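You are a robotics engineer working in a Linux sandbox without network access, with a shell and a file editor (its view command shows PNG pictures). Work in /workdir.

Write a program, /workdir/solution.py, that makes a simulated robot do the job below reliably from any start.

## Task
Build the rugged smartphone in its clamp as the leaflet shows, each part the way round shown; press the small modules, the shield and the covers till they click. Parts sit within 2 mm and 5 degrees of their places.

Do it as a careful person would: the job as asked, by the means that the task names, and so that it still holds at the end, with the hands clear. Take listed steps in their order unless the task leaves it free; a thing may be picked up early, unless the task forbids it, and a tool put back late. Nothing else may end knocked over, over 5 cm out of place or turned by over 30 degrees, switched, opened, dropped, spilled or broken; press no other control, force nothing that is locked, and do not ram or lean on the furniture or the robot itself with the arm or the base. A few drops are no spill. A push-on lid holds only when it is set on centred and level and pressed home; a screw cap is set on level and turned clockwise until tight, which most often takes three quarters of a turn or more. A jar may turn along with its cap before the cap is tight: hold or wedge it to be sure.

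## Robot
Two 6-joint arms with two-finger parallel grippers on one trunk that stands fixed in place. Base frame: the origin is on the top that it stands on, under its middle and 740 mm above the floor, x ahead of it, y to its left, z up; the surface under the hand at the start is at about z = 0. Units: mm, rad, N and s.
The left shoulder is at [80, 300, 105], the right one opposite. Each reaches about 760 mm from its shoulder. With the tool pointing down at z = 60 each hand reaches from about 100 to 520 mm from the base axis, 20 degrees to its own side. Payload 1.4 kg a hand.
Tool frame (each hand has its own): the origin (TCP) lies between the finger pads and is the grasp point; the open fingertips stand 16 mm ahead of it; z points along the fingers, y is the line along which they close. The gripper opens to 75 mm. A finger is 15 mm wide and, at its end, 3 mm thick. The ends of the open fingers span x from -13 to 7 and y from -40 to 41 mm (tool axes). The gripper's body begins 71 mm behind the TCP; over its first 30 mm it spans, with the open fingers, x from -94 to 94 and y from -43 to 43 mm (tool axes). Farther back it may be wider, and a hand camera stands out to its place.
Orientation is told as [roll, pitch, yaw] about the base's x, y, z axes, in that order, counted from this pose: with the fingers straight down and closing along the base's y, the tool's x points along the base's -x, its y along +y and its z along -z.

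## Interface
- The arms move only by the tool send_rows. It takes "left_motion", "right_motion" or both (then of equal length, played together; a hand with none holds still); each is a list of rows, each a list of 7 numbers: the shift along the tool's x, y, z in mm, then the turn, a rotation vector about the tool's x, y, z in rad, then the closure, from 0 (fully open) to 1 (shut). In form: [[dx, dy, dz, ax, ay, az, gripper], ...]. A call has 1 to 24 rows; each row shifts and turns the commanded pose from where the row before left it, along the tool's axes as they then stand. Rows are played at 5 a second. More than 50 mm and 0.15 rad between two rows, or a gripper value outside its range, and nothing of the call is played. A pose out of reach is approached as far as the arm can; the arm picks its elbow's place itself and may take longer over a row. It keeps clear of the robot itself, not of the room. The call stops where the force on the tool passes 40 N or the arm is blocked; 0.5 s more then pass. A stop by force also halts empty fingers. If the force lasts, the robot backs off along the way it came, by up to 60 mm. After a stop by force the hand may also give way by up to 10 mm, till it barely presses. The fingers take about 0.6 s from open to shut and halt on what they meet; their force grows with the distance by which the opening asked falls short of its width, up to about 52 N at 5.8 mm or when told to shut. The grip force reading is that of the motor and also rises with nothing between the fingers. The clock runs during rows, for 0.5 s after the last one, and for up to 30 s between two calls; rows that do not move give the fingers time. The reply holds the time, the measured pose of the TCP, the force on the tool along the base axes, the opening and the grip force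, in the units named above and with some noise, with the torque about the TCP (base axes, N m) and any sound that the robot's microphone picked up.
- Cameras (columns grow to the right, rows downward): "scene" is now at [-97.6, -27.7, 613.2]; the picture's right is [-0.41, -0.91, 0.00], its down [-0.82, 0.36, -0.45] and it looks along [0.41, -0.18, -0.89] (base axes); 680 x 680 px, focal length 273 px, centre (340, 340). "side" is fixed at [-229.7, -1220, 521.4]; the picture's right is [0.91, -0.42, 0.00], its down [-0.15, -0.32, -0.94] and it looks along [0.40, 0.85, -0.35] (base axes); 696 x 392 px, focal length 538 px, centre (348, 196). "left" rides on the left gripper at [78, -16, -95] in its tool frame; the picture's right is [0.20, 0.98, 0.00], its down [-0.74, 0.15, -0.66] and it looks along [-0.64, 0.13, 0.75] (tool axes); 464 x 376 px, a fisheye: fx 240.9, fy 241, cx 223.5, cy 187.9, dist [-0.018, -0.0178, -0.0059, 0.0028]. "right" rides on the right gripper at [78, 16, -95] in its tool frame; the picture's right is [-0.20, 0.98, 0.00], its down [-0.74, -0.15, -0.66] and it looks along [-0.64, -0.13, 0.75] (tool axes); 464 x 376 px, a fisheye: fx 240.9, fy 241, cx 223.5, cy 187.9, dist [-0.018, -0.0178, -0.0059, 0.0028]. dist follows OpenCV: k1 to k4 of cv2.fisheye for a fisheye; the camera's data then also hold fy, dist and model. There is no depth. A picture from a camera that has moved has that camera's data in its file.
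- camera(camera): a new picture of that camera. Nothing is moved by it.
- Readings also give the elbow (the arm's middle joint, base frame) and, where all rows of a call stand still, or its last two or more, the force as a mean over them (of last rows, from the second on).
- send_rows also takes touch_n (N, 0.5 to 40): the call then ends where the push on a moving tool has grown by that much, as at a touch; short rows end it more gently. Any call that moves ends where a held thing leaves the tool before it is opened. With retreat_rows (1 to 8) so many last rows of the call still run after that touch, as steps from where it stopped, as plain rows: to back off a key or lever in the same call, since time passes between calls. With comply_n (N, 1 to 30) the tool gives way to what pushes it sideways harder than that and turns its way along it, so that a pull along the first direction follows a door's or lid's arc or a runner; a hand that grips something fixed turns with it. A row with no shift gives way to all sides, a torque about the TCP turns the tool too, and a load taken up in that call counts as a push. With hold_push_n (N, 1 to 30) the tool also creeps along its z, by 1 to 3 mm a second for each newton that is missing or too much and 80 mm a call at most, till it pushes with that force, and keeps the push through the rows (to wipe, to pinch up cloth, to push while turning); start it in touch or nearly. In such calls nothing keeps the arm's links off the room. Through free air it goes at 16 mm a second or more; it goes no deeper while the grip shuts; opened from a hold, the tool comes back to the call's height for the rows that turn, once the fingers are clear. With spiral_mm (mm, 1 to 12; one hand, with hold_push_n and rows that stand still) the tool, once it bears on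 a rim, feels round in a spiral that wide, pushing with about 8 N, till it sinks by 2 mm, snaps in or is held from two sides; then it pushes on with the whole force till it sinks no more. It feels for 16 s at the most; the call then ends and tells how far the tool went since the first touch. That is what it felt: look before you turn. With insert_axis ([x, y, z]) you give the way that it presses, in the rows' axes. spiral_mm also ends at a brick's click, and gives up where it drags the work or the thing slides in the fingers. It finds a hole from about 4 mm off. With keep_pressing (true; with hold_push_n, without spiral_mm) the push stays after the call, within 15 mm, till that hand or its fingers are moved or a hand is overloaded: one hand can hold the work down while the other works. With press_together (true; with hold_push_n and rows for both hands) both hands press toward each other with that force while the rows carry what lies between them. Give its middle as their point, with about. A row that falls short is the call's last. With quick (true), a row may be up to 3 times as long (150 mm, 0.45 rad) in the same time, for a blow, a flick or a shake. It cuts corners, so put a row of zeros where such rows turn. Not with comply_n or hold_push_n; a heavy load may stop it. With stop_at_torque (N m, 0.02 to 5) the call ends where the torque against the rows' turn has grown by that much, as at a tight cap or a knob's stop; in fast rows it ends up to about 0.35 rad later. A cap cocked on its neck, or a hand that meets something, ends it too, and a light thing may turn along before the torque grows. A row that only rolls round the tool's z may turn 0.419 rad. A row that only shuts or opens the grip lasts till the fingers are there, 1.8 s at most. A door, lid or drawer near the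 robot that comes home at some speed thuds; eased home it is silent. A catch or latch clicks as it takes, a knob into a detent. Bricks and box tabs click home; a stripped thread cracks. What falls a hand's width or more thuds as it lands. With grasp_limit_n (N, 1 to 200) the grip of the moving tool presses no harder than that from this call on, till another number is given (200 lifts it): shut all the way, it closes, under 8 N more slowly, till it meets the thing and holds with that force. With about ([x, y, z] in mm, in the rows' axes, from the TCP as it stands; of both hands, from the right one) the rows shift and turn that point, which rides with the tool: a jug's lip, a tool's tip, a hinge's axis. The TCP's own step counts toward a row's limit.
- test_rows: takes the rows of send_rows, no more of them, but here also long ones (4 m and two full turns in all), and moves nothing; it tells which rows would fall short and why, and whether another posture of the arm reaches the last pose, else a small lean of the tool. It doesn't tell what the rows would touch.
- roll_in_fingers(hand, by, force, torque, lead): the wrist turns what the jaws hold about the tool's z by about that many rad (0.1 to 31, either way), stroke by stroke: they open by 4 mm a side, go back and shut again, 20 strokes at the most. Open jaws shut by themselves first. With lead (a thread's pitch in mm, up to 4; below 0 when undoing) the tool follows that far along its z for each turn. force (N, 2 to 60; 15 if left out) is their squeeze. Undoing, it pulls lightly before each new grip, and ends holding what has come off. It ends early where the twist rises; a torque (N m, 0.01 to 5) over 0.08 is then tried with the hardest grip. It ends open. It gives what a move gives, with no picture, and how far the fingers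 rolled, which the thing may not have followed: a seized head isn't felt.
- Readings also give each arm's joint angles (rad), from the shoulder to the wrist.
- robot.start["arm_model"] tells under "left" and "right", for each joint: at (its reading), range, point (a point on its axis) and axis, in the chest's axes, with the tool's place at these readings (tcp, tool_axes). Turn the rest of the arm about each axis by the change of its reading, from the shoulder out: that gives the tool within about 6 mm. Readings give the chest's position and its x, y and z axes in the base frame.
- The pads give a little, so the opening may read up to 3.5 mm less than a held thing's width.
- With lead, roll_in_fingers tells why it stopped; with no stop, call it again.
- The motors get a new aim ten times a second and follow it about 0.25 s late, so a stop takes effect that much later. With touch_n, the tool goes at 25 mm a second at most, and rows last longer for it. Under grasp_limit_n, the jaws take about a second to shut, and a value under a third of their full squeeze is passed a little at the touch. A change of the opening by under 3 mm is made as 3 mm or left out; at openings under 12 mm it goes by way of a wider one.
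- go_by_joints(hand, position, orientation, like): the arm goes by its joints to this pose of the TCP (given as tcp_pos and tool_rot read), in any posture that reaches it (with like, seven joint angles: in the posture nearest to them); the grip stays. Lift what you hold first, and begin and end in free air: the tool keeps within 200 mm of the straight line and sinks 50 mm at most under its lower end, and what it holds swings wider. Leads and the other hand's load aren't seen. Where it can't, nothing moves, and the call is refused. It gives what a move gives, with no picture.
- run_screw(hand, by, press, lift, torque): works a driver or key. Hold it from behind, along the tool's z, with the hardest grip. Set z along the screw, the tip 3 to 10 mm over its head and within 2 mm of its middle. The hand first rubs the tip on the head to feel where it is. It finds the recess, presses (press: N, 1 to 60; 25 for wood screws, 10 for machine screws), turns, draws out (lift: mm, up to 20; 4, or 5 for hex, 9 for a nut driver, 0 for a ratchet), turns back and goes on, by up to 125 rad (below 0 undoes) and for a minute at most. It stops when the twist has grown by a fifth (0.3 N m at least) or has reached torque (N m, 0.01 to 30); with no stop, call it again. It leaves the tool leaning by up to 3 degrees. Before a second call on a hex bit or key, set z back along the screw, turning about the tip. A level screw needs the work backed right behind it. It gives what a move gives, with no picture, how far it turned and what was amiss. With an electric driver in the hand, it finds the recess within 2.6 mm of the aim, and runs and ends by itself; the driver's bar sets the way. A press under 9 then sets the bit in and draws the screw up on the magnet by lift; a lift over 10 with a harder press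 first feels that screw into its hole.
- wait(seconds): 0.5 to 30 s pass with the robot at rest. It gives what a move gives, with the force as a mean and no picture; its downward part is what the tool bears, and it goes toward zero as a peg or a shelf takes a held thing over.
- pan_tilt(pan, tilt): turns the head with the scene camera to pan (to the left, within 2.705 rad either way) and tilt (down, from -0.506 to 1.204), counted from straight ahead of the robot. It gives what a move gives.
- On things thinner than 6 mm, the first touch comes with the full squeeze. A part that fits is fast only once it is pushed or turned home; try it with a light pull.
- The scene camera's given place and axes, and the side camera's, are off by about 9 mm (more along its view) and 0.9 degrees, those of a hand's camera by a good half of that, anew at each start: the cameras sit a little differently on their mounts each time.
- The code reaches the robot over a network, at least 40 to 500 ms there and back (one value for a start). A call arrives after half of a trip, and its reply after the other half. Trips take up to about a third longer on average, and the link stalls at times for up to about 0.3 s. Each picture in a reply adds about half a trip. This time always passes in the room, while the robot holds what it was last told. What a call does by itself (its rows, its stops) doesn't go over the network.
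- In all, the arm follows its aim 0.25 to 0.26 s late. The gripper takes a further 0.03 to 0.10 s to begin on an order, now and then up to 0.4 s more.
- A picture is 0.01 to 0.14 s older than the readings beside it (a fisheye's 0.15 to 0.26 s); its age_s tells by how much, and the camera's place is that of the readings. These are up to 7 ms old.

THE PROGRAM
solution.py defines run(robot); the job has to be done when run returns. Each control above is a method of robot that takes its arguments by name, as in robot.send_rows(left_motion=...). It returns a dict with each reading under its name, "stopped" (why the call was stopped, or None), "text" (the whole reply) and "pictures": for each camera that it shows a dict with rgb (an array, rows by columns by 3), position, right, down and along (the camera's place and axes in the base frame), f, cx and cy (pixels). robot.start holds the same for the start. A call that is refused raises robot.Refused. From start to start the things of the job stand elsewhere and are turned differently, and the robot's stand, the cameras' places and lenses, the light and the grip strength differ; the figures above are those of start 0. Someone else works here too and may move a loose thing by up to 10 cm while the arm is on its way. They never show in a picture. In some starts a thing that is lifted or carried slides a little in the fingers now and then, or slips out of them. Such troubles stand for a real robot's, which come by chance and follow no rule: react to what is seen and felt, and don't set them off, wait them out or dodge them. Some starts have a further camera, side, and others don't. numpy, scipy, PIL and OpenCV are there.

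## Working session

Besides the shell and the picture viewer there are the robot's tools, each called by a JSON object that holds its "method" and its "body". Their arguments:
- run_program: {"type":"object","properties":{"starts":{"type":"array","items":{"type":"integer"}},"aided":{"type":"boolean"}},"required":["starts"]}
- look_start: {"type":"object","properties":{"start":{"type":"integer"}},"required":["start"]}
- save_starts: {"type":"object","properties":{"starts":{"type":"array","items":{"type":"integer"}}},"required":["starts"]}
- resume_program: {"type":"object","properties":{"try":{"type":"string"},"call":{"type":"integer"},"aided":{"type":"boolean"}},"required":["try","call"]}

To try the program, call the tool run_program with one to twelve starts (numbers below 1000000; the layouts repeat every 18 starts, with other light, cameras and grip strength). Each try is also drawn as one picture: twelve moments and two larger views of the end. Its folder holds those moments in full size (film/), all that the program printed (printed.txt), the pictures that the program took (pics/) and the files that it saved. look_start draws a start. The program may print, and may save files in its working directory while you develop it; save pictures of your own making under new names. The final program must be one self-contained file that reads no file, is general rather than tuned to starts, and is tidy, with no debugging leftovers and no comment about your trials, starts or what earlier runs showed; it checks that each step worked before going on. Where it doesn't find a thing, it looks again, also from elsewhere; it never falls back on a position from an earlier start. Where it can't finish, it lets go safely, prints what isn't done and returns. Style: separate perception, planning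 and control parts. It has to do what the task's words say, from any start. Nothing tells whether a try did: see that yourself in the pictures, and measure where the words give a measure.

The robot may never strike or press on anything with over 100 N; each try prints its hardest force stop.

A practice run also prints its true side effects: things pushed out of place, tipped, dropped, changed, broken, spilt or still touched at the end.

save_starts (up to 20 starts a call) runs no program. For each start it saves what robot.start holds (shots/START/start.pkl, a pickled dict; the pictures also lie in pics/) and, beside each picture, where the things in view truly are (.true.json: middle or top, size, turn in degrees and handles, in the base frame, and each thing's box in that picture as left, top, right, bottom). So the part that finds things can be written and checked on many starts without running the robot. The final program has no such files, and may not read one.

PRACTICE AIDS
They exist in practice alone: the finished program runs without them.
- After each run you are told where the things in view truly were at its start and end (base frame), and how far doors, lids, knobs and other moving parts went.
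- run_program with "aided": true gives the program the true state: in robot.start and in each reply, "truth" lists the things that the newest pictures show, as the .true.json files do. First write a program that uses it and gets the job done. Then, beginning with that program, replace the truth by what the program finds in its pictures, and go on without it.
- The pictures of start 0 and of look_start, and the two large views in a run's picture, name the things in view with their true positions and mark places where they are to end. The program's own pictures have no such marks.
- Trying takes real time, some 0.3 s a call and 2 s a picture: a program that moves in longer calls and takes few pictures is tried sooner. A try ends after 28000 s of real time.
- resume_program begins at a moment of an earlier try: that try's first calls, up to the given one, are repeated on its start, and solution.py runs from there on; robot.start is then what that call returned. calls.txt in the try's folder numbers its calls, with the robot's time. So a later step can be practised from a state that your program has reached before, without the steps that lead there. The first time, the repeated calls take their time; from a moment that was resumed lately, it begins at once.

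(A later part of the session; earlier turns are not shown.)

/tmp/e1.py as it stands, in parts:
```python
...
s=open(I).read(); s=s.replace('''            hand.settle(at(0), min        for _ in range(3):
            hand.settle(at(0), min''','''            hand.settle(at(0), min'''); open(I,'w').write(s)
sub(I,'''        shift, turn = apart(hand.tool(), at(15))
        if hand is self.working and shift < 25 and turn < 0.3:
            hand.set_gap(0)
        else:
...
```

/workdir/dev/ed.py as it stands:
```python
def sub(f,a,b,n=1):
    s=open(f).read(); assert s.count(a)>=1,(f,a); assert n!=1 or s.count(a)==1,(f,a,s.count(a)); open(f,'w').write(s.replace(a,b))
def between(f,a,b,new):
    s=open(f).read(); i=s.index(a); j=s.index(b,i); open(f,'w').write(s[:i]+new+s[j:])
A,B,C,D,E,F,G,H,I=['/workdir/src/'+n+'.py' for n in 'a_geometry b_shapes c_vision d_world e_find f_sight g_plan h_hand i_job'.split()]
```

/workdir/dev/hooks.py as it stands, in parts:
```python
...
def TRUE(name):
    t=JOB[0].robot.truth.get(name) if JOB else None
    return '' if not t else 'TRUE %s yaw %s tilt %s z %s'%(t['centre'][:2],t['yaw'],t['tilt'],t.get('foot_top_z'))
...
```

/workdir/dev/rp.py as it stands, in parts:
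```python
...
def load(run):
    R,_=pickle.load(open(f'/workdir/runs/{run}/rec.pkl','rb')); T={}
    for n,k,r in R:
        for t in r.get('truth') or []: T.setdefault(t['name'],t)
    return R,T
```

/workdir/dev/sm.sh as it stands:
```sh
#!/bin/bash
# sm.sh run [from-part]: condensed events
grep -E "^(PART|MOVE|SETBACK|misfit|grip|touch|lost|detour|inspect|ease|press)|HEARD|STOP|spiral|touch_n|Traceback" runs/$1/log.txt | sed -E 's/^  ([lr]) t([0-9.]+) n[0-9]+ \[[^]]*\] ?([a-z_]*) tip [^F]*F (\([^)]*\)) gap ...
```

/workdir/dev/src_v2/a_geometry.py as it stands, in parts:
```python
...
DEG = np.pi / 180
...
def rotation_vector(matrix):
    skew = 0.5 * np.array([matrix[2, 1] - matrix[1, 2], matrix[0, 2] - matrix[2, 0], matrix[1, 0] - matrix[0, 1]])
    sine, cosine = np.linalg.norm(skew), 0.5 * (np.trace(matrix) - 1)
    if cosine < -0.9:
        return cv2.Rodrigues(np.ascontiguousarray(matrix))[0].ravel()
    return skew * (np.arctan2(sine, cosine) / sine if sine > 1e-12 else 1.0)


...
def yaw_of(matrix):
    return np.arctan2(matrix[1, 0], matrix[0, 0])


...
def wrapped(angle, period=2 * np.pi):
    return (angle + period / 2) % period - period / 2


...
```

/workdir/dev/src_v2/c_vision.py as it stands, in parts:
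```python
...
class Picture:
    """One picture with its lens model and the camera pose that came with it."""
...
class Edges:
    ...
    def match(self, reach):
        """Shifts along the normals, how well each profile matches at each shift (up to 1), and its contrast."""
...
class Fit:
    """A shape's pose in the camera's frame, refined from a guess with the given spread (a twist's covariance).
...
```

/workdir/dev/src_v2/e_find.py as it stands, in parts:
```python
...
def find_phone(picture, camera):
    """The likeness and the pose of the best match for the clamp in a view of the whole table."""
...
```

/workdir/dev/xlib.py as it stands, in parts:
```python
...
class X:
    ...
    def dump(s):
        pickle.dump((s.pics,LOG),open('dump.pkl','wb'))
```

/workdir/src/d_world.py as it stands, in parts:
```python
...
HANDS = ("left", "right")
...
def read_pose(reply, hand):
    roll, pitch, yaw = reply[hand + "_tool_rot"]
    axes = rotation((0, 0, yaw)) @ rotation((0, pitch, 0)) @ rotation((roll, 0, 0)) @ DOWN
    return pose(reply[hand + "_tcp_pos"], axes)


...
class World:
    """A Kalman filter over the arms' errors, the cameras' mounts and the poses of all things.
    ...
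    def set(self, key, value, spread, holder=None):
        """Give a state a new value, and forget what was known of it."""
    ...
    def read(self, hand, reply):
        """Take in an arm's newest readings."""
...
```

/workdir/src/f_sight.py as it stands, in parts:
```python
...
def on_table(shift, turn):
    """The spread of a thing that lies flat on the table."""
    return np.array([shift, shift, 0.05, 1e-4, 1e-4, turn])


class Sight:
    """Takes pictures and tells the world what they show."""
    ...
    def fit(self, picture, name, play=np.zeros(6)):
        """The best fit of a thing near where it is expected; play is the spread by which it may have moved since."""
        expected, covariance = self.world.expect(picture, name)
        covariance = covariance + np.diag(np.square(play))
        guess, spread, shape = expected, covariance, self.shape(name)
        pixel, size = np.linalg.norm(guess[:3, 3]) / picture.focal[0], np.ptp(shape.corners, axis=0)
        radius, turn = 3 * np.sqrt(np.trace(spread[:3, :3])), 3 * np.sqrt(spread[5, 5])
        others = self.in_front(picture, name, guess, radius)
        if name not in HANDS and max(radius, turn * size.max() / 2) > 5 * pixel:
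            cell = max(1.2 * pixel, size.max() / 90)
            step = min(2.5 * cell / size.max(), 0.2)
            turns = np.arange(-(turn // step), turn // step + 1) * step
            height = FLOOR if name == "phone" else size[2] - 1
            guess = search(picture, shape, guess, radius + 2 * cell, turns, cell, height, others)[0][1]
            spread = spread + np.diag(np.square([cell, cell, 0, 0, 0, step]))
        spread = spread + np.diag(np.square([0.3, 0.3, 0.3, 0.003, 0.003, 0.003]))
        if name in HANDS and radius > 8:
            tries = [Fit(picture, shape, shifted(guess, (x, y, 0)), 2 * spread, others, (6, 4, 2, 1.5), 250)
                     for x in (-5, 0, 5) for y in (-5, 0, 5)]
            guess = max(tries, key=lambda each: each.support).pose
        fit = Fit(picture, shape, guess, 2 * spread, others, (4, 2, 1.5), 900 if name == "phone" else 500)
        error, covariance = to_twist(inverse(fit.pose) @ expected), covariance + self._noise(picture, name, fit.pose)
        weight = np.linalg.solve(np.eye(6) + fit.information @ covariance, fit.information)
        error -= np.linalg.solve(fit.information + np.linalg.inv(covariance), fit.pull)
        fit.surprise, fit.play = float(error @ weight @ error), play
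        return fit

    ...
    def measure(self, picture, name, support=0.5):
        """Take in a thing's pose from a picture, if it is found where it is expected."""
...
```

View /workdir/dev/v/z0.png

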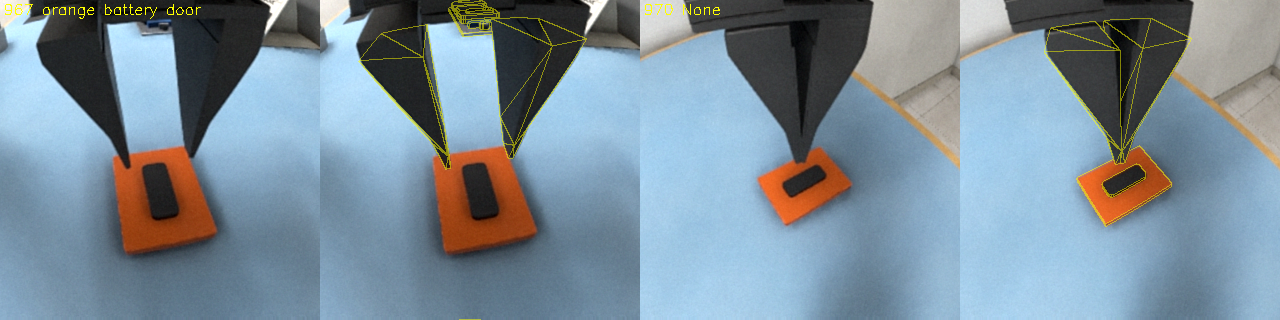

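```bash
cd /workdir && cat > dev/fe.py <<'E'
# fe.py run: error of found parts and of phone
import sys,re,numpy as np
for run in sys.argv[1:]:
    o=[]
    for l in open(f'/workdir/runs/{run}/log.txt'):
        if l.startswith('look'): h=l.split()[1][0]
        m=re.match(r'found ([a-z ]+) [\d.]+ \[([^]]*)\] \w+ TRUE \[([^]]*)\]',l)
        if m:
            a=np.array(m[2].split(),float); b=np.array(m[3].split(','),float); s='%s:%s(%d,%d)'%(h,m[1].split()[-1][:5],*b); 
            if s not in [x[0] for x in o]: o.append((s,a-b))
    print(run,' '.join('%s%+.0f%+.0f'%(s,*d) for s,d in o))
E
python dev/fe.py 018_start39 018_start45 018_start47; grep -h "^inspect" runs/018*/log.txt | awk '{print}' | sed -E 's/inspect //' | awk -F'[()]' '{split($3,a," "); printf "%s:%s/%s/%s ", substr($1,1,6),a[1],a[2],a[3]}' | fold -w 200
```

```text
018_start39 r:cover(192,-179)-5-1 r:shiel(363,266)-5+4 r:modul(465,123)-5+4 r:camer(171,51)-7+3 r:camer(279,176)-5+3 r:camer(347,210)-5+3 r:reade(452,-7)-5+4 r:earpi(443,-44)-5+4 r:buzze(465,-89)-5+3 r:door(381,-176)-4+3 r:louds(487,-295)-1+2 r:batte(192,316)-7+7 r:jack(293,306)-6+7 l:board(514,317)-8+6 r:cover(311,-327)-5+1
018_start45 r:louds(306,-103)-2-3 r:board(273,-204)-2-4 r:shiel(361,71)-1-2 r:reade(208,-255)-3-4 r:earpi(223,-88)-2-3 r:cover(268,-393)-2-7 r:door(238,-521)-2-9 r:cover(561,-353)+0-5 r:modul(404,-249)-1-5 r:jack(396,-321)-2-5 r:batte(272,16)-3-4 r:camer(431,-78)-2-3 r:camer(478,150)-1-4 r:buzze(136,78)-5-2 r:camer(308,123)-2-2 l:reade(208,-255)-3-6 r:louds(256,-73)+13-13 r:louds(249,-69)-3-3
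018_start47 r:shiel(283,15)+4-6 r:louds(312,-103)+2-5 r:board(345,225)+9-2 r:modul(279,69)+5-6 r:reade(462,136)+10-7 r:earpi(318,126)+7-5 r:cover(107,14)-2-6 r:batte(160,230)+11-5 r:camer(214,103)+4-10 r:camer(249,139)+6-12 r:jack(128,-157)-11-7 r:door(289,-394)-29-13 r:cover(475,-224)-19-25 l:reade(462,136)+7-17 l:buzze(404,184)+10-14 l:camer(443,39)+2-16 l:board(364,293)+13-14
large :0.32/0.75/1.00 small :0.47/0.81/1.00 white :0.58/0.81/1.00 white :0.56/0.80/1.00 gold c:0.34/0.80/1.00 green :0.49/0.76/1.00 green :0.49/0.76/1.00 copper:0.35/0.72/0.98 red he:0.60/0.77/0.99 bl
ue c:0.60/0.75/1.00 loudsp:0.50/0.82/1.00 silver:0.29/0.56/1.00 yellow:0.68/0.81/0.99 silver:0.32/0.62/0.92 silver:0.46/0.79/0.98 black :0.52/0.79/0.97 black :0.45/0.79/0.99 grey s:0.62/0.79/0.99 oran
ge:0.59/0.80/0.74 orange:0.60/0.79/0.73 orange:0.60/0.80/0.74 orange:0.60/0.79/0.74 orange:0.59/0.79/0.73 orange:0.60/0.80/0.73 orange:0.60/0.79/0.73 orange:0.60/0.80/0.75 orange:0.55/0.77/0.78 large 
:0.33/0.76/1.00 large :0.34/0.79/1.00 small :0.42/0.78/0.97 white :0.59/0.79/1.00 gold c:0.32/0.75/1.00 green :0.41/0.77/1.00 copper:0.32/0.76/0.97 red he:0.56/0.80/0.98 blue c:0.73/0.80/1.00 loudsp:0
.00/0.13/0.76 loudsp:0.02/0.18/0.74 loudsp:0.46/0.83/1.00 silver:0.48/0.72/1.00 yellow:0.68/0.81/0.96 silver:0.49/0.74/0.97 black :0.58/0.79/0.97 black :0.50/0.80/1.00 grey s:0.44/0.67/0.98 grey s:0.5
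7/0.77/1.00 orange:0.54/0.75/0.72 orange:0.57/0.78/0.73 orange:0.57/0.78/0.72 orange:0.56/0.76/0.71 orange:0.57/0.77/0.71 orange:0.56/0.75/0.71 orange:0.56/0.77/0.72 orange:0.57/0.77/0.72 orange:0.56/
0.77/0.72 orange:0.56/0.77/0.72 orange:0.56/0.76/0.70 orange:0.57/0.77/0.72 orange:0.56/0.76/0.71 orange:0.56/0.76/0.71 large :0.37/0.77/1.00 small :0.47/0.79/1.00 white :0.62/0.77/0.93 white :0.66/0.
79/1.00 gold c:0.38/0.79/1.00 green :0.00/0.14/1.00 green :0.39/0.79/1.00 copper:0.40/0.75/0.95 red he:0.59/0.76/0.85 red he:0.37/0.79/0.95 blue c:0.72/0.79/1.00 loudsp:0.51/0.83/1.00 silver:0.25/0.64
/0.98 silver:0.13/0.47/0.96 silver:0.25/0.67/1.00 silver:0.44/0.68/1.00 yellow:0.66/0.79/0.97 silver:0.45/0.75/0.96 black :0.51/0.78/1.00 grey s:0.66/0.78/1.00 grey s:0.55/0.75/0.96 grey s:0.58/0.71/0
.97 grey s:0.57/0.73/1.00 orange:0.49/0.69/0.70 orange:0.50/0.69/0.69 orange:0.47/0.71/0.73 orange:0.50/0.68/0.68 orange:0.49/0.68/0.69 orange:0.50/0.69/0.69 orange:0.50/0.69/0.71 orange:0.50/0.69/0.6
9 orange:0.50/0.68/0.70 orange:0.49/0.69/0.69 orange:0.49/0.68/0.69 orange:0.49/0.68/0.70 orange:0.49/0.68/0.70 orange:0.50/0.69/0.69 
```

```bash
cd /workdir && cat dev/lib.py | head -30; cat > /tmp/a.py <<'E'
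exec(open('/workdir/dev/lib.py').read())
for run in ['018_start39','018_start45','018_start47']:
    R,V=pickle.load(open(f'/workdir/runs/{run}/rec.pkl','rb')); print(run)
    last=None
    for idx,h,tag,gaps,E,Wd in V:
        r=R[idx][2]; T={t['name']:t for t in r.get('truth') or []}
        if tag in T and tag in Wd and tag!=last and Wd[tag][2,3]<3:
            last=tag; raw=read_pose(R[idx-1][2] if h+'_tcp_pos' not in r else r,h); d=Wd[h][:3,3]-raw[:3,3]
            print(' ',h[0],tag[:12].ljust(12),T[tag]['centre'][:2],'err',(Wd[tag][:2,3]-T[tag]['centre'][:2]).round(),'yaw',round(wrapped(yaw_of(Wd[tag])-T[tag]['yaw']*DEG,np.pi/2)/DEG,1),'est-raw',d.round(),(rotation_vector(Wd[h][:3,:3]@raw[:3,:3].T)/DEG).round(1))
    print('  phone',Wd['phone'][:3,3].round(1),yaw_of(Wd['phone'])/DEG)
E
OMP_NUM_THREADS=1 python /tmp/a.py
```

```text
import pickle,sys,os,time,glob
for f in sorted(glob.glob('/workdir/src/[a-y]_*.py')): exec(compile(open(f).read(),f,'exec'))
np.set_printoptions(precision=2,suppress=True,linewidth=200)
def render(pic,bodies,box,S=3,colours=None):
    x0,y0,x1,y1=box
    u,v=np.meshgrid(x0-0.5+(np.arange((x1-x0)*S)+0.5)/S,y0-0.5+(np.arange((y1-y0)*S)+0.5)/S)
    px=np.stack([u,v],-1); lab,col=cast(bodies,pic.rays(px))
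    return lab,(pic.paint(col) if colours is None else colours),pic.sample(px)
def bbox(pic,shape,T,m=6):
    uv=pic.project(moved(T,shape.corners)); a=np.maximum(uv.min(0)-m,0).astype(int); b=np.minimum(uv.max(0)+m,pic.size).astype(int); return (*a,*b)
def overlay(pic,bodies,box,S=3,gain=1.3,flip=True):
    lab,col,real=render(pic,bodies,box,S)
    e=(lab!=np.roll(lab,1,0))|(lab!=np.roll(lab,1,1)); o=np.clip(real*gain,0,255); o2=o.copy(); o2[e]=0.5*o2[e]+0.5*np.array([255,255,0])
    f=(lambda a:a[::-1,::-1,::-1].astype('u1')) if flip else (lambda a:a[...,::-1].astype('u1'))
    return f(o),f(o2),f(np.clip(col[lab]*gain,0,255))
def tile(ims,n,size=None):
    if size: ims=[cv2.resize(a,None,fx=min(size[0]/a.shape[1],size[1]/a.shape[0]),fy=min(size[0]/a.shape[1],size[1]/a.shape[0]),interpolation=cv2.INTER_AREA) for a in ims]
    H=max(a.shape[0] for a in ims);W=max(a.shape[1] for a in ims); r=(len(ims)+n-1)//n; o=np.zeros((r*H,n*W,3),'u1')
    for i,a in enumerate(ims): o[i//n*H:i//n*H+a.shape[0],i%n*W:i%n*W+a.shape[1]]=a
    return o
def save(im,n='z0'): cv2.imwrite(f'/workdir/dev/v/{n}.png',im)
def scatter(x,y,xl,yl,title='',size=(210,190),col=None):
    im=np.full((size[1],size[0],3),255,'u1'); X=lambda v:((np.clip(v,*xl)-xl[0])/(xl[1]-xl[0])*(size[0]-3)+1).astype(int); Y=lambda v:((yl[1]-np.clip(v,*yl))/(yl[1]-yl[0])*(size[1]-3)+1).astype(int)
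    im[:,X(np.array(0.))]=200; im[Y(np.array(0.))]=200; im[[0,-1]]=0; im[:,[0,-1]]=0
    for i,(a,b) in enumerate(zip(X(np.asarray(x)),Y(np.asarray(y)))): im[b:b+2,a:a+2]=(200,60,0) if col is None else col[i]
    cv2.putText(im,title,(3,12),0,0.4,(0,0,0)); return im
018_start39
  l large black  [171.0, 51.0] err [-8.  3.] yaw 0.7 est-raw [-3. 12. -4.] [ 2.7  0.2 -1.2]
  l small teal c [347.0, 210.0] err [-7.  4.] yaw 2.4 est-raw [-8.  6. -2.] [ 1.5  1.7 -1.5]
  r white earpie [443.0, -44.0] err [-6.  4.] yaw 1.1 est-raw [-7. -4. -3.] [-0.5  1.2 -2.5]
  l gold camera  [279.0, 176.0] err [-7.  3.] yaw 0.2 est-raw [-8.  7. -2.] [ 1.9  1.4 -1.5]
  l green main b [514.0, 317.0] err [-8.  6.] yaw 0.7 est-raw [-10.   2.  -2.] [ 1.   2.1 -1.6]
  l copper shiel [363.0, 266.0] err [-8.  4.] yaw 0.2 est-raw [-7.  7.  1.] [ 1.5  1.6 -1.3]
  l red headphon [293.0, 306.0] err [-9.  4.] yaw 0.7 est-raw [-10.   4.  -1.] [ 1.   2.  -1.4]
  l blue chargin [465.0, 123.0] err [-7.  5.] yaw 0.7 est-raw [-7.  7. -2.] [ 2.   1.3 -1.4]
  r loudspeaker  [487.0, -295.0] err [-5.  3.] yaw 0.8 est-raw [-8.  1. -2.] [ 0.4  1.3 -2.4]
  r silver buzze [465.0, -89.0] err [-6.  3.] yaw 0.7 est-raw [-5. -0. -2.] [-0.3  1.2 -2.2]
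  l yellow card  [452.0, -7.0] err [-7.  4.] yaw -0.4 est-raw [-7.  9. -5.] [ 2.4  1.  -1.3]
  l silver batte [192.0, 316.0] err [-9.  4.] yaw -0.1 est-raw [-6.  7.  2.] [ 1.5  1.5 -1.6]
  r black camera [311.0, -327.0] err [-6.  2.] yaw 0.6 est-raw [-9.  1. -0.] [ 0.4  0.9 -2.6]
  r grey speaker [192.0, -179.0] err [-7.  1.] yaw 0.5 est-raw [-8. -8. -2.] [-1.   1.2 -2.6]
  r orange batte [381.0, -176.0] err [-7.  3.] yaw -0.2 est-raw [-9. -2. -0.] [-0.1  1.1 -2.6]
  phone [367.7  53.    0.1] -89.81567669229067
018_start45
  l large black  [478.0, 150.0] err [ 2. -7.] yaw -1.5 est-raw [ 2. -6. -3.] [ 2.1 -0.7 -2.4]
  r small teal c [431.0, -78.0] err [-1. -4.] yaw 0.3 est-raw [ 1. -5. -2.] [-3.4 -1.4  3.4]
  r white earpie [223.0, -88.0] err [-3. -3.] yaw 0.0 est-raw [ 5. -2.  2.] [-1.9 -2.6  3.5]
  r gold camera  [308.0, 123.0] err [-1. -3.] yaw -0.0 est-raw [ 1. -6. -5.] [-2.7 -2.5  3.5]
  r green main b [273.0, -204.0] err [-3. -5.] yaw -0.2 est-raw [ 2. -7. -0.] [-3.1 -1.2  3.4]
  r copper shiel [361.0, 71.0] err [-1. -4.] yaw -0.7 est-raw [-1. -6. -4.] [-2.8 -1.9  3.5]
  r red headphon [396.0, -321.0] err [-5. -5.] yaw -0.4 est-raw [-6. -5. -1.] [-2.9  1.   3.5]
  r blue chargin [404.0, -249.0] err [-3. -6.] yaw -0.7 est-raw [ 0. -6.  1.] [-3.2 -0.2  3.2]
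  r loudspeaker  [256.0, -73.0] err [ 12. -13.] yaw -0.2 est-raw [ 2. -8. -1.] [-3.1 -1.5  3.4]
  r silver buzze [136.0, 78.0] err [-3. -1.] yaw -0.1 est-raw [ 5. -5. -4.] [-1.7 -3.   3.6]
  r yellow card  [208.0, -255.0] err [-4. -4.] yaw -0.7 est-raw [ 3. -6.  1.] [-2.9 -0.9  3.6]
  r silver batte [272.0, 16.0] err [-2. -4.] yaw -0.8 est-raw [ 0. -7. -4.] [-2.8 -2.   3.5]
  r black camera [561.0, -353.0] err [-3. -8.] yaw -0.3 est-raw [-0. -3.  2.] [-3.   0.6  3.5]
  r grey speaker [268.0, -393.0] err [-6. -6.] yaw -0.4 est-raw [-6. -6.  0.] [-2.3  1.6  3.5]
  phone [ 372.8 -105.4    0. ] -90.49813838799986
018_start47
  l large black  [214.0, 103.0] err [ 4. -7.] yaw -3.5 est-raw [  1. -13.   1.] [-1.1 -4.  -4.3]
  l small teal c [443.0, 39.0] err [  1. -19.] yaw -4.1 est-raw [ -3. -28.   2.] [-0.9 -3.8 -4.2]
  l white earpie [318.0, 126.0] err [  4. -12.] yaw -3.4 est-raw [  2. -19.   1.] [-0.6 -4.2 -4.4]
  l gold camera  [249.0, 139.0] err [ 5. -9.] yaw -2.6 est-raw [  3. -17.  -0.] [-1.4 -4.  -4.1]
  l green main b [364.0, 293.0] err [ 13. -14.] yaw -3.2 est-raw [ 10. -19.   2.] [ 0.1 -4.2 -4.4]
  l copper shiel [283.0, 15.0] err [ -2. -11.] yaw -2.6 est-raw [ -6. -19.  -2.] [-1.3 -3.9 -4.2]
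  r red headphon [128.0, -157.0] err [-12.  -5.] yaw -3.2 est-raw [ -6. -22.  -1.] [-5.2  4.8 -2.6]
  r blue chargin [279.0, 69.0] err [  0. -12.] yaw -3.2 est-raw [ 11. -34.  -8.] [-5.5  2.8 -2.5]
  r loudspeaker  [312.0, -103.0] err [-10. -15.] yaw -3.3 est-raw [ -7. -29.  -8.] [-3.6  4.8 -2.8]
  l silver buzze [404.0, 184.0] err [  6. -20.] yaw -3.7 est-raw [  6. -21.   6.] [ 1.1 -4.2 -3.6]
  l yellow card  [462.0, 136.0] err [  4. -23.] yaw -3.0 est-raw [  3. -28.   1.] [ 0.5 -4.  -4.4]
  l silver batte [160.0, 230.0] err [ 9. -5.] yaw -3.2 est-raw [ 9. -7. -2.] [ 0.1 -4.3 -4.7]
  l black camera [107.0, 14.0] err [-4. -3.] yaw -3.7 est-raw [-12. -15.  -3.] [-3.  -2.3 -4.6]
  r grey speaker [475.0, -224.0] err [-17. -25.] yaw -3.3 est-raw [-19. -29.  -6.] [-0.6  5.7 -2.9]
  phone [373.9  32.    0. ] -93.32157516853584
```

```bash
cd /workdir && cat > /tmp/a.py <<'E'
exec(open('/workdir/dev/lib.py').read())
for run in ['018_start39','018_start45','018_start47']:
    R,V=pickle.load(open(f'/workdir/runs/{run}/rec.pkl','rb')); print(run)
    print(' '.join('%d%s(%.0f %.0f %.1f)'%(v[0],v[1][0],*v[5]['phone'][:2,3],yaw_of(v[5]['phone'])/DEG+90) for v in V[:12]+V[12::30]))
E
OMP_NUM_THREADS=1 python /tmp/a.py; head -60 runs/018_start47/log.txt | grep -v found | cut -c1-120; cat dev/rp.py | head -40
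```

```text
018_start39
7l(376 60 1.0) 9l(373 59 1.5) 11l(373 59 1.6) 13l(375 58 1.5) 16r(371 53 0.6) 18r(372 55 0.8) 20r(371 53 0.3) 22r(371 54 0.4) 25r(371 54 0.3) 27r(370 53 0.2) 30r(371 54 0.4) 34r(371 54 0.2) 39l(370 54 0.4) 164l(369 54 0.3) 281l(368 54 0.3) 399l(368 54 0.3) 545r(368 53 0.2) 685r(368 53 0.2) 797r(368 53 0.2) 897l(368 53 0.2)
018_start45
7l(379 -97 -0.3) 9l(377 -96 -0.4) 11l(378 -98 -0.2) 13l(378 -99 -0.2) 16r(373 -103 -1.1) 18r(374 -103 -0.8) 20r(374 -103 -0.5) 22r(374 -103 -0.3) 25r(374 -104 -0.1) 28r(374 -104 0.1) 31r(374 -104 0.1) 33r(374 -104 -0.0) 36r(373 -104 -0.1) 146r(374 -104 -0.4) 284r(373 -105 -0.4) 412r(373 -105 -0.4) 524r(373 -105 -0.4) 645r(373 -105 -0.5) 762r(373 -105 -0.5) 881r(373 -105 -0.5) 998r(373 -105 -0.5)
018_start47
7l(389 48 -2.4) 9l(385 45 -1.3) 11l(385 44 -1.2) 13l(386 43 -1.4) 16r(385 44 -1.4) 18r(385 44 -1.4) 20r(385 44 -1.4) 22r(385 44 -1.4) 25r(383 43 -1.4) 27r(378 40 -2.9) 29r(379 42 -3.1) 31r(378 41 -3.1) 36l(377 41 -2.7) 148l(376 35 -3.1) 258l(376 35 -3.0) 369r(374 32 -3.3) 490r(374 32 -3.3) 611l(374 32 -3.3) 741r(374 32 -3.3) 861l(374 32 -3.3) 985r(374 32 -3.3)
    fit left                 sup 0.60 n 313 sur 1.2 
  l t3.4 n9 [91.64 168.18 -30.67] tip [266.75 439.22 118.6] F (1.00 1.00 0.40) gap 75.00   
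    fit right                sup 0.55 n 314 sur 4.1 
  r t6.8 n9 [93.43 -168.33 -16.21] tip [264.89 -441.6 121.1] F (0.20 -0.60 0.10) gap 75.00   
phone 0.68 [370. 50.]
  l t11.5 n17 [-143.14 -362.95 38.61] tip [385.74 39.76 105.77] F (-1.60 1.50 -0.60) gap 75.00   
look left None #7
    fit phone                sup 0.72 n 901 sur 8.2 
    fit left                 sup 0.57 n 313 sur 1.0 
  l t15.8 n17 [25.27 20.51 29.64] tip [375.8 50.13 77.02] F (-0.70 -0.10 -0.60) gap 75.00   
look left None #9
    fit phone                sup 0.69 n 1102 sur 5.6 
    fit left                 sup 0.56 n 314 sur 0.9 
  l t20.0 n16 [3.09 -5.02 2.54] tip [372.04 45.36 72.7] F (1.60 -0.50 -0.10) gap 75.00   
look left None #11
    fit phone                sup 0.65 n 1062 sur 3.9 
    fit left                 sup 0.55 n 313 sur 7.7 
  l t23.0 n10 [10.95 1.07 17.02] tip [370.35 49.17 59.75] F (1.70 -0.60 1.00) gap 75.00   
look left None #13
    fit phone                sup 0.64 n 1091 sur 1.1 
    fit left                 sup 0.55 n 313 sur 3.5 
  l t27.1 n16 [141.89 318.38 -99.01] tip [266.95 440.65 120.07] F (-0.80 -1.10 -0.80) gap 75.00   
  r t31.7 n19 [-199.92 410.07 60.03] tip [391.78 49.49 104.68] F (-1.10 -2.10 -1.10) gap 75.00   
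look right None #16
    fit phone                sup 0.44 n 981 sur 15.8 
    fit right                sup 0.57 n 313 sur 0.9 
  r t35.7 n15 [-15.42 36.38 23.81] tip [385.43 47.27 75.33] F (-0.30 -2.10 -0.50) gap 75.00   
look right None #18
    fit phone                sup 0.69 n 781 sur 156.9 REJECTED
    fit right                sup 0.59 n 313 sur 1.7 
  r t39.8 n16 [-2.57 -10.65 3.37] tip [389.84 43.36 72.72] F (0.40 -0.20 -1.60) gap 75.00   
look right None #20
    fit phone                sup 0.68 n 1137 sur 196.2 REJECTED
    fit right                sup 0.53 n 313 sur 4.3 
  r t42.7 n10 [12.19 1.84 10.43] tip [385.84 41.69 56.96] F (1.90 2.70 0.00) gap 75.00   
look right None #22
    fit phone                sup 0.64 n 993 sur 207.1 REJECTED
    fit right                sup 0.56 n 313 sur 0.4 
    fit phone                sup 0.62 n 1017 sur 5.1 
  r t47.3 n1 [0. 0. 0.] tip [386.9 42.76 60.27] F (4.60 6.20 2.00) gap 0.00   
  r t50.2 n11 [22.46 9.45 -57.96] tip [342.42 37.55 107.53] F (1.30 1.30 0.40) gap 0.00   
look right None #25
    fit phone                sup 0.68 n 1131 sur 99.4 REJECTED
    fit right                sup 0.43 n 212 sur 50.7 REJECTED
  r t54.2 n9 [189.5 9.09 -19.42] tip [154.97 56.41 112.32] F (-0.40 -1.30 0.80) gap 0.00   
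look right None #27
    fit right                sup 0.44 n 212 sur 89.9 REJECTED
    fit copper shield        sup 0.77 n 90 sur 27.1 
    fit loudspeaker          sup 0.79 n 156 sur 32.0 
    fit white earpiece       sup 0.65 n 54 sur 1.9 
# replay helpers
exec(open('/workdir/dev/lib.py').read())
def TRACE(*a): pass
def truth_pose(t): return flat_pose(*t['centre'][:2],t['yaw']*DEG)
def load(run):
    R,_=pickle.load(open(f'/workdir/runs/{run}/rec.pkl','rb')); T={}
    for n,k,r in R:
        for t in r.get('truth') or []: T.setdefault(t['name'],t)
    return R,T
```

```bash
cd /workdir && ls -d runs/01[3-8]*/rec.pkl | tr '\n' ' '; for r in runs/01[4-8]_*; do [ -f $r/log.txt ] && echo -n "$(basename $r): " && grep "fit phone" $r/log.txt | head -9 | awk '{printf "%s/%d%s ", $4,$8,($9?"R":"")}' && echo; done; nproc
```

```text
runs/014_start18/rec.pkl runs/014_start21/rec.pkl runs/014_start22/rec.pkl runs/014_start25/rec.pkl runs/014_start26/rec.pkl runs/014_start28/rec.pkl runs/014_start29/rec.pkl runs/014_start32/rec.pkl runs/015_start0/rec.pkl runs/015_start3/rec.pkl runs/016_start11/rec.pkl runs/016_start16/rec.pkl runs/016_start3/rec.pkl runs/016_start9/rec.pkl runs/018_start39/rec.pkl runs/018_start45/rec.pkl runs/018_start47/rec.pkl 014_start18: 0.69/1 0.69/5 0.63/3 0.67/3 0.70/5 0.66/6 0.70/3 0.63/6 0.67/3 
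014_start21: 0.73/4 0.70/1 0.65/1 0.65/2 0.61/1 0.63/2 0.60/4 0.58/2 0.64/2 
014_start22: 0.67/3 0.65/5 0.65/7 0.65/2 0.69/7 0.66/7 0.69/4 0.61/2 0.66/1 
014_start25: 0.35/10R 0.22/19R 0.62/5 0.54/4 0.70/5 0.72/5 0.71/3 0.61/7 0.54/3 
014_start26: 0.67/2 0.64/4 0.65/5 0.62/1 0.65/2 0.66/1 0.66/5 0.63/11 0.61/4 
014_start28: 0.72/5 0.70/3 0.66/6 0.63/2 0.62/15 0.65/2 0.60/4 0.54/3 0.66/12 
014_start29: 0.68/7 0.67/2 0.64/4 0.64/3 0.40/19 0.69/147R 0.68/203R 0.66/224R 0.66/6 
014_start32: 0.71/9 0.69/7 0.68/3 0.63/2 0.71/7 0.60/7 0.68/7 0.61/4 0.63/10 
015_start0: 0.70/4 0.70/5 0.67/1 0.65/6 0.70/5 0.65/3 0.68/2 0.62/8 0.62/5 
015_start3: 0.72/3 0.68/2 0.64/6 0.65/3 0.69/1 0.63/2 0.69/4 0.62/1 0.62/4 
016_start11: 0.73/5 0.70/2 0.67/2 0.63/1 0.43/15 0.68/140R 0.68/207R 0.64/198R 0.56/5 
016_start16: 0.71/1 0.69/9 0.64/2 0.64/2 0.69/2 0.64/6 0.70/1 0.61/4 0.59/2 
016_start3: 0.72/3 0.68/1 0.64/3 0.65/4 0.68/1 0.62/3 0.69/5 0.62/1 0.62/4 
016_start9: 0.67/3 0.67/7 0.64/7 0.66/3 0.69/4 0.65/3 0.70/5 0.60/4 0.67/2 
017_start16: 
018_start39: 0.64/4 0.66/3 0.67/3 0.61/2 0.67/2 0.67/4 0.68/4 0.63/2 0.60/7 
018_start45: 0.67/3 0.68/5 0.59/11 0.65/2 0.71/5 0.69/3 0.70/4 0.64/5 0.63/1 
018_start47: 0.72/8 0.69/5 0.65/3 0.64/1 0.44/15 0.69/156R 0.68/196R 0.64/207R 0.62/5 
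2
```

```bash
cd /workdir && cat > dev/rb.py <<'E'
# first look at the phone by each hand, with extra random errors
exec(open('/workdir/dev/rp.py').read())
def NOTE(*a): pass
rng=np.random.default_rng(0); t0=time.time(); bad=0; n=0
for run in sorted(glob.glob('/workdir/runs/01[468]_*/rec.pkl')):
    f='/tmp/rb_'+run.split('/')[-2]+'.pkl'
    if not os.path.exists(f): pickle.dump(pickle.load(open(run,'rb'))[0][:30],open(f,'wb'))
    R=pickle.load(open(f,'rb')); st=R[0][2]; w=World(st); s=Sight(None,w); o=''
    for h in HANDS: s.measure(Picture(st['pictures'][h],h),h,0.4)
    cnt=0
    for name,k,r in R[1:]:
        if name=='send_rows': w.read([h for h in HANDS if h+'_motion' in k][0],r)
        if name=='camera':
            c=k['camera']; p=Picture(r['pictures'][c],c)
            if c=='scene': P=find_phone(p,p.pose)[1]; w.set('phone',P,on_table(15,0.04)); continue
            cnt+=1
            if cnt>8: break
            fit=s.fit(p,'phone'); o+=' %.2f/%-3d'%(fit.support,fit.surprise); n+=1; bad+=fit.support<0.52
    print(run.split('/')[-2][-11:].ljust(12),o)
print(bad,n,time.time()-t0)
E
OMP_NUM_THREADS=1 python dev/rb.py; sed -n '/def _solve/,/^def log_col/p' src/c_vision.py | tail -14
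```

```text
014_start18   0.69/1   0.69/1   0.63/1   0.66/1   0.70/4   0.66/3   0.70/4   0.63/3  
014_start21   0.73/4   0.70/4   0.65/4   0.65/4   0.61/4   0.63/3   0.60/4   0.58/4  
014_start22   0.67/2   0.65/2   0.39/2   0.27/4   0.69/4   0.66/5   0.69/3   0.08/40 
014_start25   0.35/9   0.27/9   0.62/5   0.26/3   0.70/1   0.72/0   0.71/1   0.61/1  
014_start26   0.67/1   0.64/1   0.65/1   0.62/1   0.65/2   0.66/1   0.65/1   0.63/1  
014_start28   0.72/5   0.70/4   0.66/6   0.31/10  0.62/1   0.65/1   0.59/1   0.55/1  
014_start29   0.68/6   0.67/5   0.64/8   0.30/6   0.40/5   0.41/2   0.68/5   0.66/5  
014_start32   0.71/9   0.69/10  0.68/9   0.63/10  0.71/9   0.60/9   0.67/11  0.61/10 
016_start11   0.73/5   0.70/5   0.67/6   0.32/19  0.68/7   0.44/5   0.69/8   0.65/10 
016_start16   0.71/1   0.70/1   0.64/1   0.64/1   0.69/2   0.65/3   0.69/2   0.61/1  
016_start3    0.72/3   0.68/3   0.64/3   0.65/3   0.68/2   0.62/2   0.69/2   0.62/2  
016_start9    0.67/3   0.67/3   0.64/3   0.66/3   0.69/3   0.65/3   0.70/2   0.60/4  
018_start39   0.64/4   0.66/4   0.67/4   0.61/4   0.67/5   0.67/4   0.68/5   0.63/5  
018_start45   0.67/3   0.68/2   0.61/4   0.64/3   0.71/4   0.69/4   0.70/4   0.64/4  
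018_start47   0.72/8   0.69/6   0.66/8   0.34/5   0.44/3   0.38/7   0.68/5   0.64/6  
15 120 27.872447729110718
        for width in np.r_[np.geomspace(max(0.7 * reach, 0.5), 0.5, 8), 0.5, 0.5]:
            share = quality * np.exp(-0.5 * ((places - (jacobian @ step)[:, None]) / width) ** 2)
            total = share.sum(1)
            target = (share * places).sum(1) / (total + 1e-9)
            belief = total / (total + 0.15)
            self.information = jacobian.T @ (jacobian * (trust * belief)[:, None])
            pull = jacobian.T @ (trust * belief * target)
            step = np.linalg.solve(self.information + prior, pull - prior @ offset)
        self.pull = pull - self.information @ step
        self.support = float((strength * belief).sum() / (strength.sum() + 1e-9))
        return step


def log_colours(rgb):
```

```bash
cd /workdir && cat > /tmp/e3.py <<'E'
exec(open('/workdir/dev/ed.py').read())
sub(F,'''        fit = Fit(picture, shape, guess, 2 * spread, others, (4, 2, 1.5), 900 if name == "phone" else 500)
''','''        fit = Fit(picture, shape, guess, 2 * spread, others, (4, 2, 1.5), 900 if name == "phone" else 500)
        for first in (8, 14, 22) if name == "phone" and radius > 10 else ():
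            if fit.support < 0.58:
                reaches = [*np.geomspace(first, 4, first // 3), 3, 2, 1.5]
                fit = max(fit, Fit(picture, shape, guess, 2 * spread, others, reaches, 900), key=lambda each: each.support)
''')
E
python /tmp/e3.py; OMP_NUM_THREADS=1 python dev/rb.py
```

```text
014_start18   0.69/1   0.69/1   0.63/1   0.66/1   0.70/4   0.66/3   0.70/4   0.63/3  
014_start21   0.73/4   0.70/4   0.65/4   0.65/4   0.61/4   0.63/3   0.60/4   0.58/4  
014_start22   0.67/2   0.65/2   0.65/2   0.65/2   0.69/4   0.66/5   0.69/3   0.11/55 
014_start25   0.63/5   0.62/5   0.62/5   0.54/5   0.70/1   0.72/0   0.71/1   0.61/1  
014_start26   0.67/1   0.64/1   0.65/1   0.62/1   0.65/2   0.66/1   0.65/1   0.63/1  
014_start28   0.72/5   0.70/4   0.66/6   0.63/6   0.62/1   0.65/1   0.59/1   0.55/1  
014_start29   0.68/6   0.67/5   0.64/8   0.64/7   0.67/3   0.69/4   0.68/5   0.66/5  
014_start32   0.71/9   0.69/10  0.68/9   0.63/10  0.71/9   0.60/9   0.67/11  0.61/10 
016_start11   0.73/5   0.70/5   0.67/6   0.63/5   0.68/7   0.68/7   0.69/8   0.65/10 
016_start16   0.71/1   0.70/1   0.64/1   0.64/1   0.69/2   0.65/3   0.69/2   0.61/1  
016_start3    0.72/3   0.68/3   0.64/3   0.65/3   0.68/2   0.62/2   0.69/2   0.62/2  
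016_start9    0.67/3   0.67/3   0.64/3   0.66/3   0.69/3   0.65/3   0.70/2   0.60/4  
018_start39   0.64/4   0.66/4   0.67/4   0.61/4   0.67/5   0.67/4   0.68/5   0.63/5  
018_start45   0.67/3   0.68/2   0.61/4   0.64/3   0.71/4   0.69/4   0.70/4   0.64/4  
018_start47   0.72/8   0.69/6   0.66/8   0.64/7   0.68/4   0.69/5   0.68/5   0.64/6  
1 120 31.348461389541626
```

```bash
cd /workdir && for r in 018_start39 018_start45 018_start47; do echo $r; grep "fit phone.*REJ" runs/$r/log.txt | awk '{printf "%s/%d ", $4,$8}' | cut -c1-300; echo;  grep -E "fit (left|right).*REJ" runs/$r/log.txt | awk '{printf "%s/%d ", $4,$8}'| cut -c1-300; echo; done; W=100 dev/sm.sh 018_start39 | head -150
```

```text
018_start39
0.30/2 0.20/7 0.32/4 0.63/40 0.39/2 

0.43/89 0.40/69 0.38/177 0.41/87 0.51/167 0.51/227 0.39/98 0.44/92 0.53/87 

018_start45
0.61/58 0.34/5 0.33/1 0.39/3 0.40/3 0.67/68 0.33/3 0.25/24 0.21/33 0.35/3 0.38/0 0.39/4 0.39/0 

0.51/167 0.55/175 0.48/142 0.51/227 0.48/147 0.57/48 0.56/45 0.57/47 0.61/44 0.50/113 0.52/71 0.50/102 0.53/67 0.50/113 0.52/75 0.50/113 0.53/74 0.50/100 0.53/67 0.51/112 0.52/72 0.49/108 0.52/72 0.50/112 0.52/72 0.50/111 0.52/75 0.50/112 0.52/70 0.50/103 0.53/69 

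018_start47
0.69/156 0.68/196 0.64/207 0.68/99 0.35/10 0.34/0 0.34/2 0.34/2 0.39/3 0.66/42 0.68/43 0.61/92 

0.43/50 0.44/89 0.47/95 0.52/66 0.53/145 0.44/68 0.48/83 0.44/86 0.52/62 0.49/101 0.38/103 0.50/119 0.51/45 0.50/151 0.50/81 0.48/71 0.49/80 0.48/77 0.49/86 0.50/80 0.48/77 0.50/85 0.49/79 

PART large black camera
MOVE large black camera (left x 1) 0.00 place
insp ((0.32 0.75 1.00 1.00)) (1.15 0.01)
touch 1.38
grip [0.01 -0.28 0.58] -1.10
   l 175.8 spiral_mm (-0.30 -0.10 -1.80) STOP it sank and bears again, or is held from two sides; th
mf 0.30 -0.04 0.12 TRUE [398, 118] yaw 90 tilt 0 z [18, 27]
PART small teal camera
MOVE small teal camera (left x 1) 0.00 place
insp ((0.47 0.81 1.00 1.00)) (1.20 0.07)
touch 0.15
grip [0.1 -0.46 1.35] -1.20
   l 232.2 spiral_mm (-1.40 0.60 -0.90) STOP it sank and bears again, or is held from two sides; the
mf 0.05 0.03 0.11 TRUE [362, 118] yaw -180 tilt 0 z [18, 27]
PART white earpiece
detour 0.06 1.36
MOVE white earpiece (right x 1) 0.00 spot
insp ((0.58 0.81 1.00 1.00)) (1.27 0.00)
touch -0.52
grip [-0.24 -1.39 0.44] -1.00
MOVE white earpiece (left x 3) 0.00 place
insp ((0.56 0.80 1.00 1.00)) (1.62 0.02)
touch 0.50
grip [-0.06 0.09 0.78] -1.00
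   l 359.5 spiral_mm (-1.80 0.90 9.30)
mf 0.51 0.51 1.53 TRUE [348, 118] yaw -90 tilt 1 z [19, 26]
   l 363.8  (1.40 -1.60 14.60)  HEARD snap
mf 0.14 -0.03 0.04 TRUE [347, 118] yaw -90 tilt 0 z [18, 25]
PART gold camera
MOVE gold camera (left x 1) 0.00 place
insp ((0.34 0.80 1.00 1.00)) (0.65 0.00)
touch 0.56
grip [0.01 0.41 -0.05] -1.10
   l 418.2 spiral_mm (-0.60 -0.20 -0.70) STOP it sank and bears again, or is held from two sides; th
mf 0.23 -0.05 0.28 TRUE [378, 118] yaw 0 tilt 0 z [18, 27]
PART green main board
MOVE green main board (left y 0) 0.00 place
insp ((0.49 0.76 1.00 1.00) (0.15 0.43 0.96 1.00)) (1.61 0.00)
grip [0.09 -0.11 0.14] -1.10
   l 457.2  (2.10 0.10 0.60) STOP the held thing left the tool; the commanded pose is now the
SETBACK the green main board slipped out of the fingers
MOVE green main board (left y 0) 0.00 place
insp ((0.49 0.76 1.00 1.00) (0.15 0.43 0.96 1.00)) (1.29 0.00)
grip [0.64 -0.27 0.27] -1.10
   l 551.2 spiral_mm (-3.30 -1.80 9.10)
mf 1.46 -0.16 1.20 TRUE [376, 93] yaw -89 tilt 2 z [18, 27]
   l 590.9 spiral_mm (-2.90 -1.30 10.40)
mf 0.39 -0.52 0.26 TRUE [375, 93] yaw -90 tilt 0 z [18, 25]
mf 0.45 -0.19 0.26 TRUE [375, 93] yaw -90 tilt 0 z [18, 25]
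PART copper shield
MOVE copper shield (left y 0) 0.00 place
insp ((0.35 0.72 0.98 1.00)) (1.50 0.00)
touch -0.10
grip [1.03 -0.15 -0.36] -1.30
   l 653.3 spiral_mm (-2.20 0.00 10.20)
mf 0.67 0.87 3.77 TRUE [368, 93] yaw -91 tilt 3 z [21, 29]
   l 658  (0.50 -2.40 14.80)  HEARD snap
mf 0.44 -0.06 0.48 TRUE [368, 93] yaw -91 tilt 0 z [21, 27]
PART red headphone jack
MOVE red headphone jack (left y 0) -0.12 place
insp ((0.60 0.77 0.99 1.00)) (0.48 0.02)
touch 0.49
grip [-0.04 -0.11 -0.05] -1.20
   l 721.5 spiral_mm (-2.10 0.80 11.00)
mf 0.87 0.77 0.80 TRUE [348, -19] yaw -90 tilt 1 z [19, 27]
   l 726.8  (-0.10 -0.60 18.00)  HEARD snap
mf 0.24 0.07 0.05 TRUE [348, -19] yaw -90 tilt 0 z [18, 25]
PART blue charging module
MOVE blue charging module (left y 0) -0.12 place
insp ((0.60 0.75 1.00 1.00)) (0.48 0.01)
touch -0.12
grip [-0.59 -0.25 0.87] -1.10
   l 772.2 spiral_mm (-1.70 1.60 -0.50) STOP it sank and bears again, or is held from two sides; the
mf 0.13 0.05 0.19 TRUE [368, -20] yaw 90 tilt 0 z [18, 25]
PART loudspeaker
MOVE loudspeaker (right x 1) -0.12 place
insp ((0.50 0.82 1.00 1.00)) (1.94 0.01)
touch -1.08
grip [-0.06 1.11 1.02] -1.10
   r 867 spiral_mm (-2.80 -0.30 11.50)
mf 0.79 1.46 0.84 TRUE [395, -6] yaw 90 tilt 0 z [19, 27]
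   r 870.3  (3.90 4.10 8.40)  HEARD snap
mf 0.12 0.02 0.32 TRUE [395, -6] yaw 90 tilt 0 z [18, 26]
PART silver buzzer
MOVE silver buzzer (right x 3) 0.00 place
insp ((0.29 0.56 1.00 1.00)) (0.61 0.02)
touch -0.07
grip [0.16 -0.94 -0.27] -1.10
   r 936.2 spiral_mm (1.60 0.40 10.70)
mf 2.59 2.72 2.52 TRUE [351, 5] yaw -89 tilt 3 z [20, 28]
   r 967.9 spiral_mm (1.60 2.70 1.20) STOP it sank and bears again, or is held from two sides; the c
mf 0.81 1.79 1.08 TRUE [349, 3] yaw -91 tilt 2 z [20, 26]
   r 1001.1 spiral_mm (0.90 0.10 0.10) STOP it sank and bears again, or is held from two sides; the 
mf 0.28 -0.06 0.22 TRUE [349, 3] yaw -90 tilt 0 z [18, 25]
PART yellow card reader
MOVE yellow card reader (left x 1) 0.00 place
insp ((0.68 0.81 0.99 1.00)) (0.36 0.00)
touch -0.50
grip [0.18 -1.24 1.18] -1.10
   l 1067.8 spiral_mm (0.10 0.50 1.20) STOP it sank and bears again, or is held from two sides; the 
mf 0.17 -0.06 0.05 TRUE [370, 4] yaw 180 tilt 0 z [18, 25]
PART silver battery
detour 0.02 None
detour 0.18 None
detour 0.24 None
MOVE silver battery (left x 3) 0.15 spot
insp ((0.32 0.62 0.92 1.00) (0.17 0.44 0.91 1.00)) (1.50 0.01)
touch 2.51
grip [-0.1 0.91 -0.86] -0.40
MOVE silver battery (left x 1) 0.00 place
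insp ((0.46 0.79 0.98 1.00) (0.27 0.59 0.94 1.00)) (0.62 0.01)
touch 0.89
grip [0. 0.96 -0.79] -0.50
   l 1200.6 spiral_mm (1.00 1.30 9.50)
mf 0.85 -1.01 0.39 TRUE [375, 47] yaw -90 tilt 0 z [18, 27]
mf 0.65 -0.80 0.26 TRUE [375, 47] yaw -90 tilt 0 z [18, 27]
PART black camera cover
detour 0.00 3.09
MOVE black camera cover (right y 0) 0.00 spot
insp ((0.52 0.79 0.97 1.00) (0.22 0.50 0.96 1.00)) (1.70 0.01)
grip [-0.52 0.37 -0.3] -2.20
MOVE black camera cover (left y 0) 0.00 place
insp ((0.45 0.79 0.99 0.99) (0.19 0.57 0.97 0.99)) (0.50 0.00)
grip [0.39 -0.05 -0.27] -2.20
   l 1292.6 spiral_mm (-0.40 -2.00 10.30)
mf 0.42 1.29 1.38 TRUE [375, 104] yaw -90 tilt 1 z [21, 37]
   l 1331.4 spiral_mm (-5.70 2.50 9.70)
mf 0.55 1.47 0.56 TRUE [375, 104] yaw -90 tilt 1 z [21, 37]
   l 1335.9  (1.40 -2.50 14.60)  HEARD snap
mf 0.31 0.09 0.22 TRUE [375, 104] yaw -90 tilt 0 z [21, 35]
PART grey speaker cover
MOVE grey speaker cover (right y 2) -0.12 place
insp ((0.62 0.79 0.99 1.00) (0.37 0.49 0.99 1.00)) (2.29 0.01)
grip [-0.06 -0.38 -0.54] -2.10
   r 1396.1 spiral_mm (-6.30 -5.00 9.40)
mf 1.16 1.44 0.98 TRUE [375, -7] yaw -91 tilt 1 z [21, 37]
   r 1440.5 spiral_mm (-0.70 0.50 11.30)
mf 0.84 1.22 0.39 TRUE [375, -7] yaw -91 tilt 1 z [22, 36]
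   r 1445  (4.60 4.60 13.40)  HEARD snap
mf 0.45 0.04 0.72 TRUE [375, -7] yaw -91 tilt 0 z [21, 35]
PART orange battery door
detour 0.01 0.94
MOVE orange battery door (right x 1) 0.00 spot
insp ((0.59 0.80 0.74 0.96)) (0.72 0.01)
SETBACK the orange battery door is not where it was
detour 0.01 0.94
MOVE orange battery door (right x 1) 0.00 spot
insp ((0.60 0.79 0.73 0.97)) (0.78 0.01)
SETBACK the orange battery door is not where it was
detour 0.01 0.94
```

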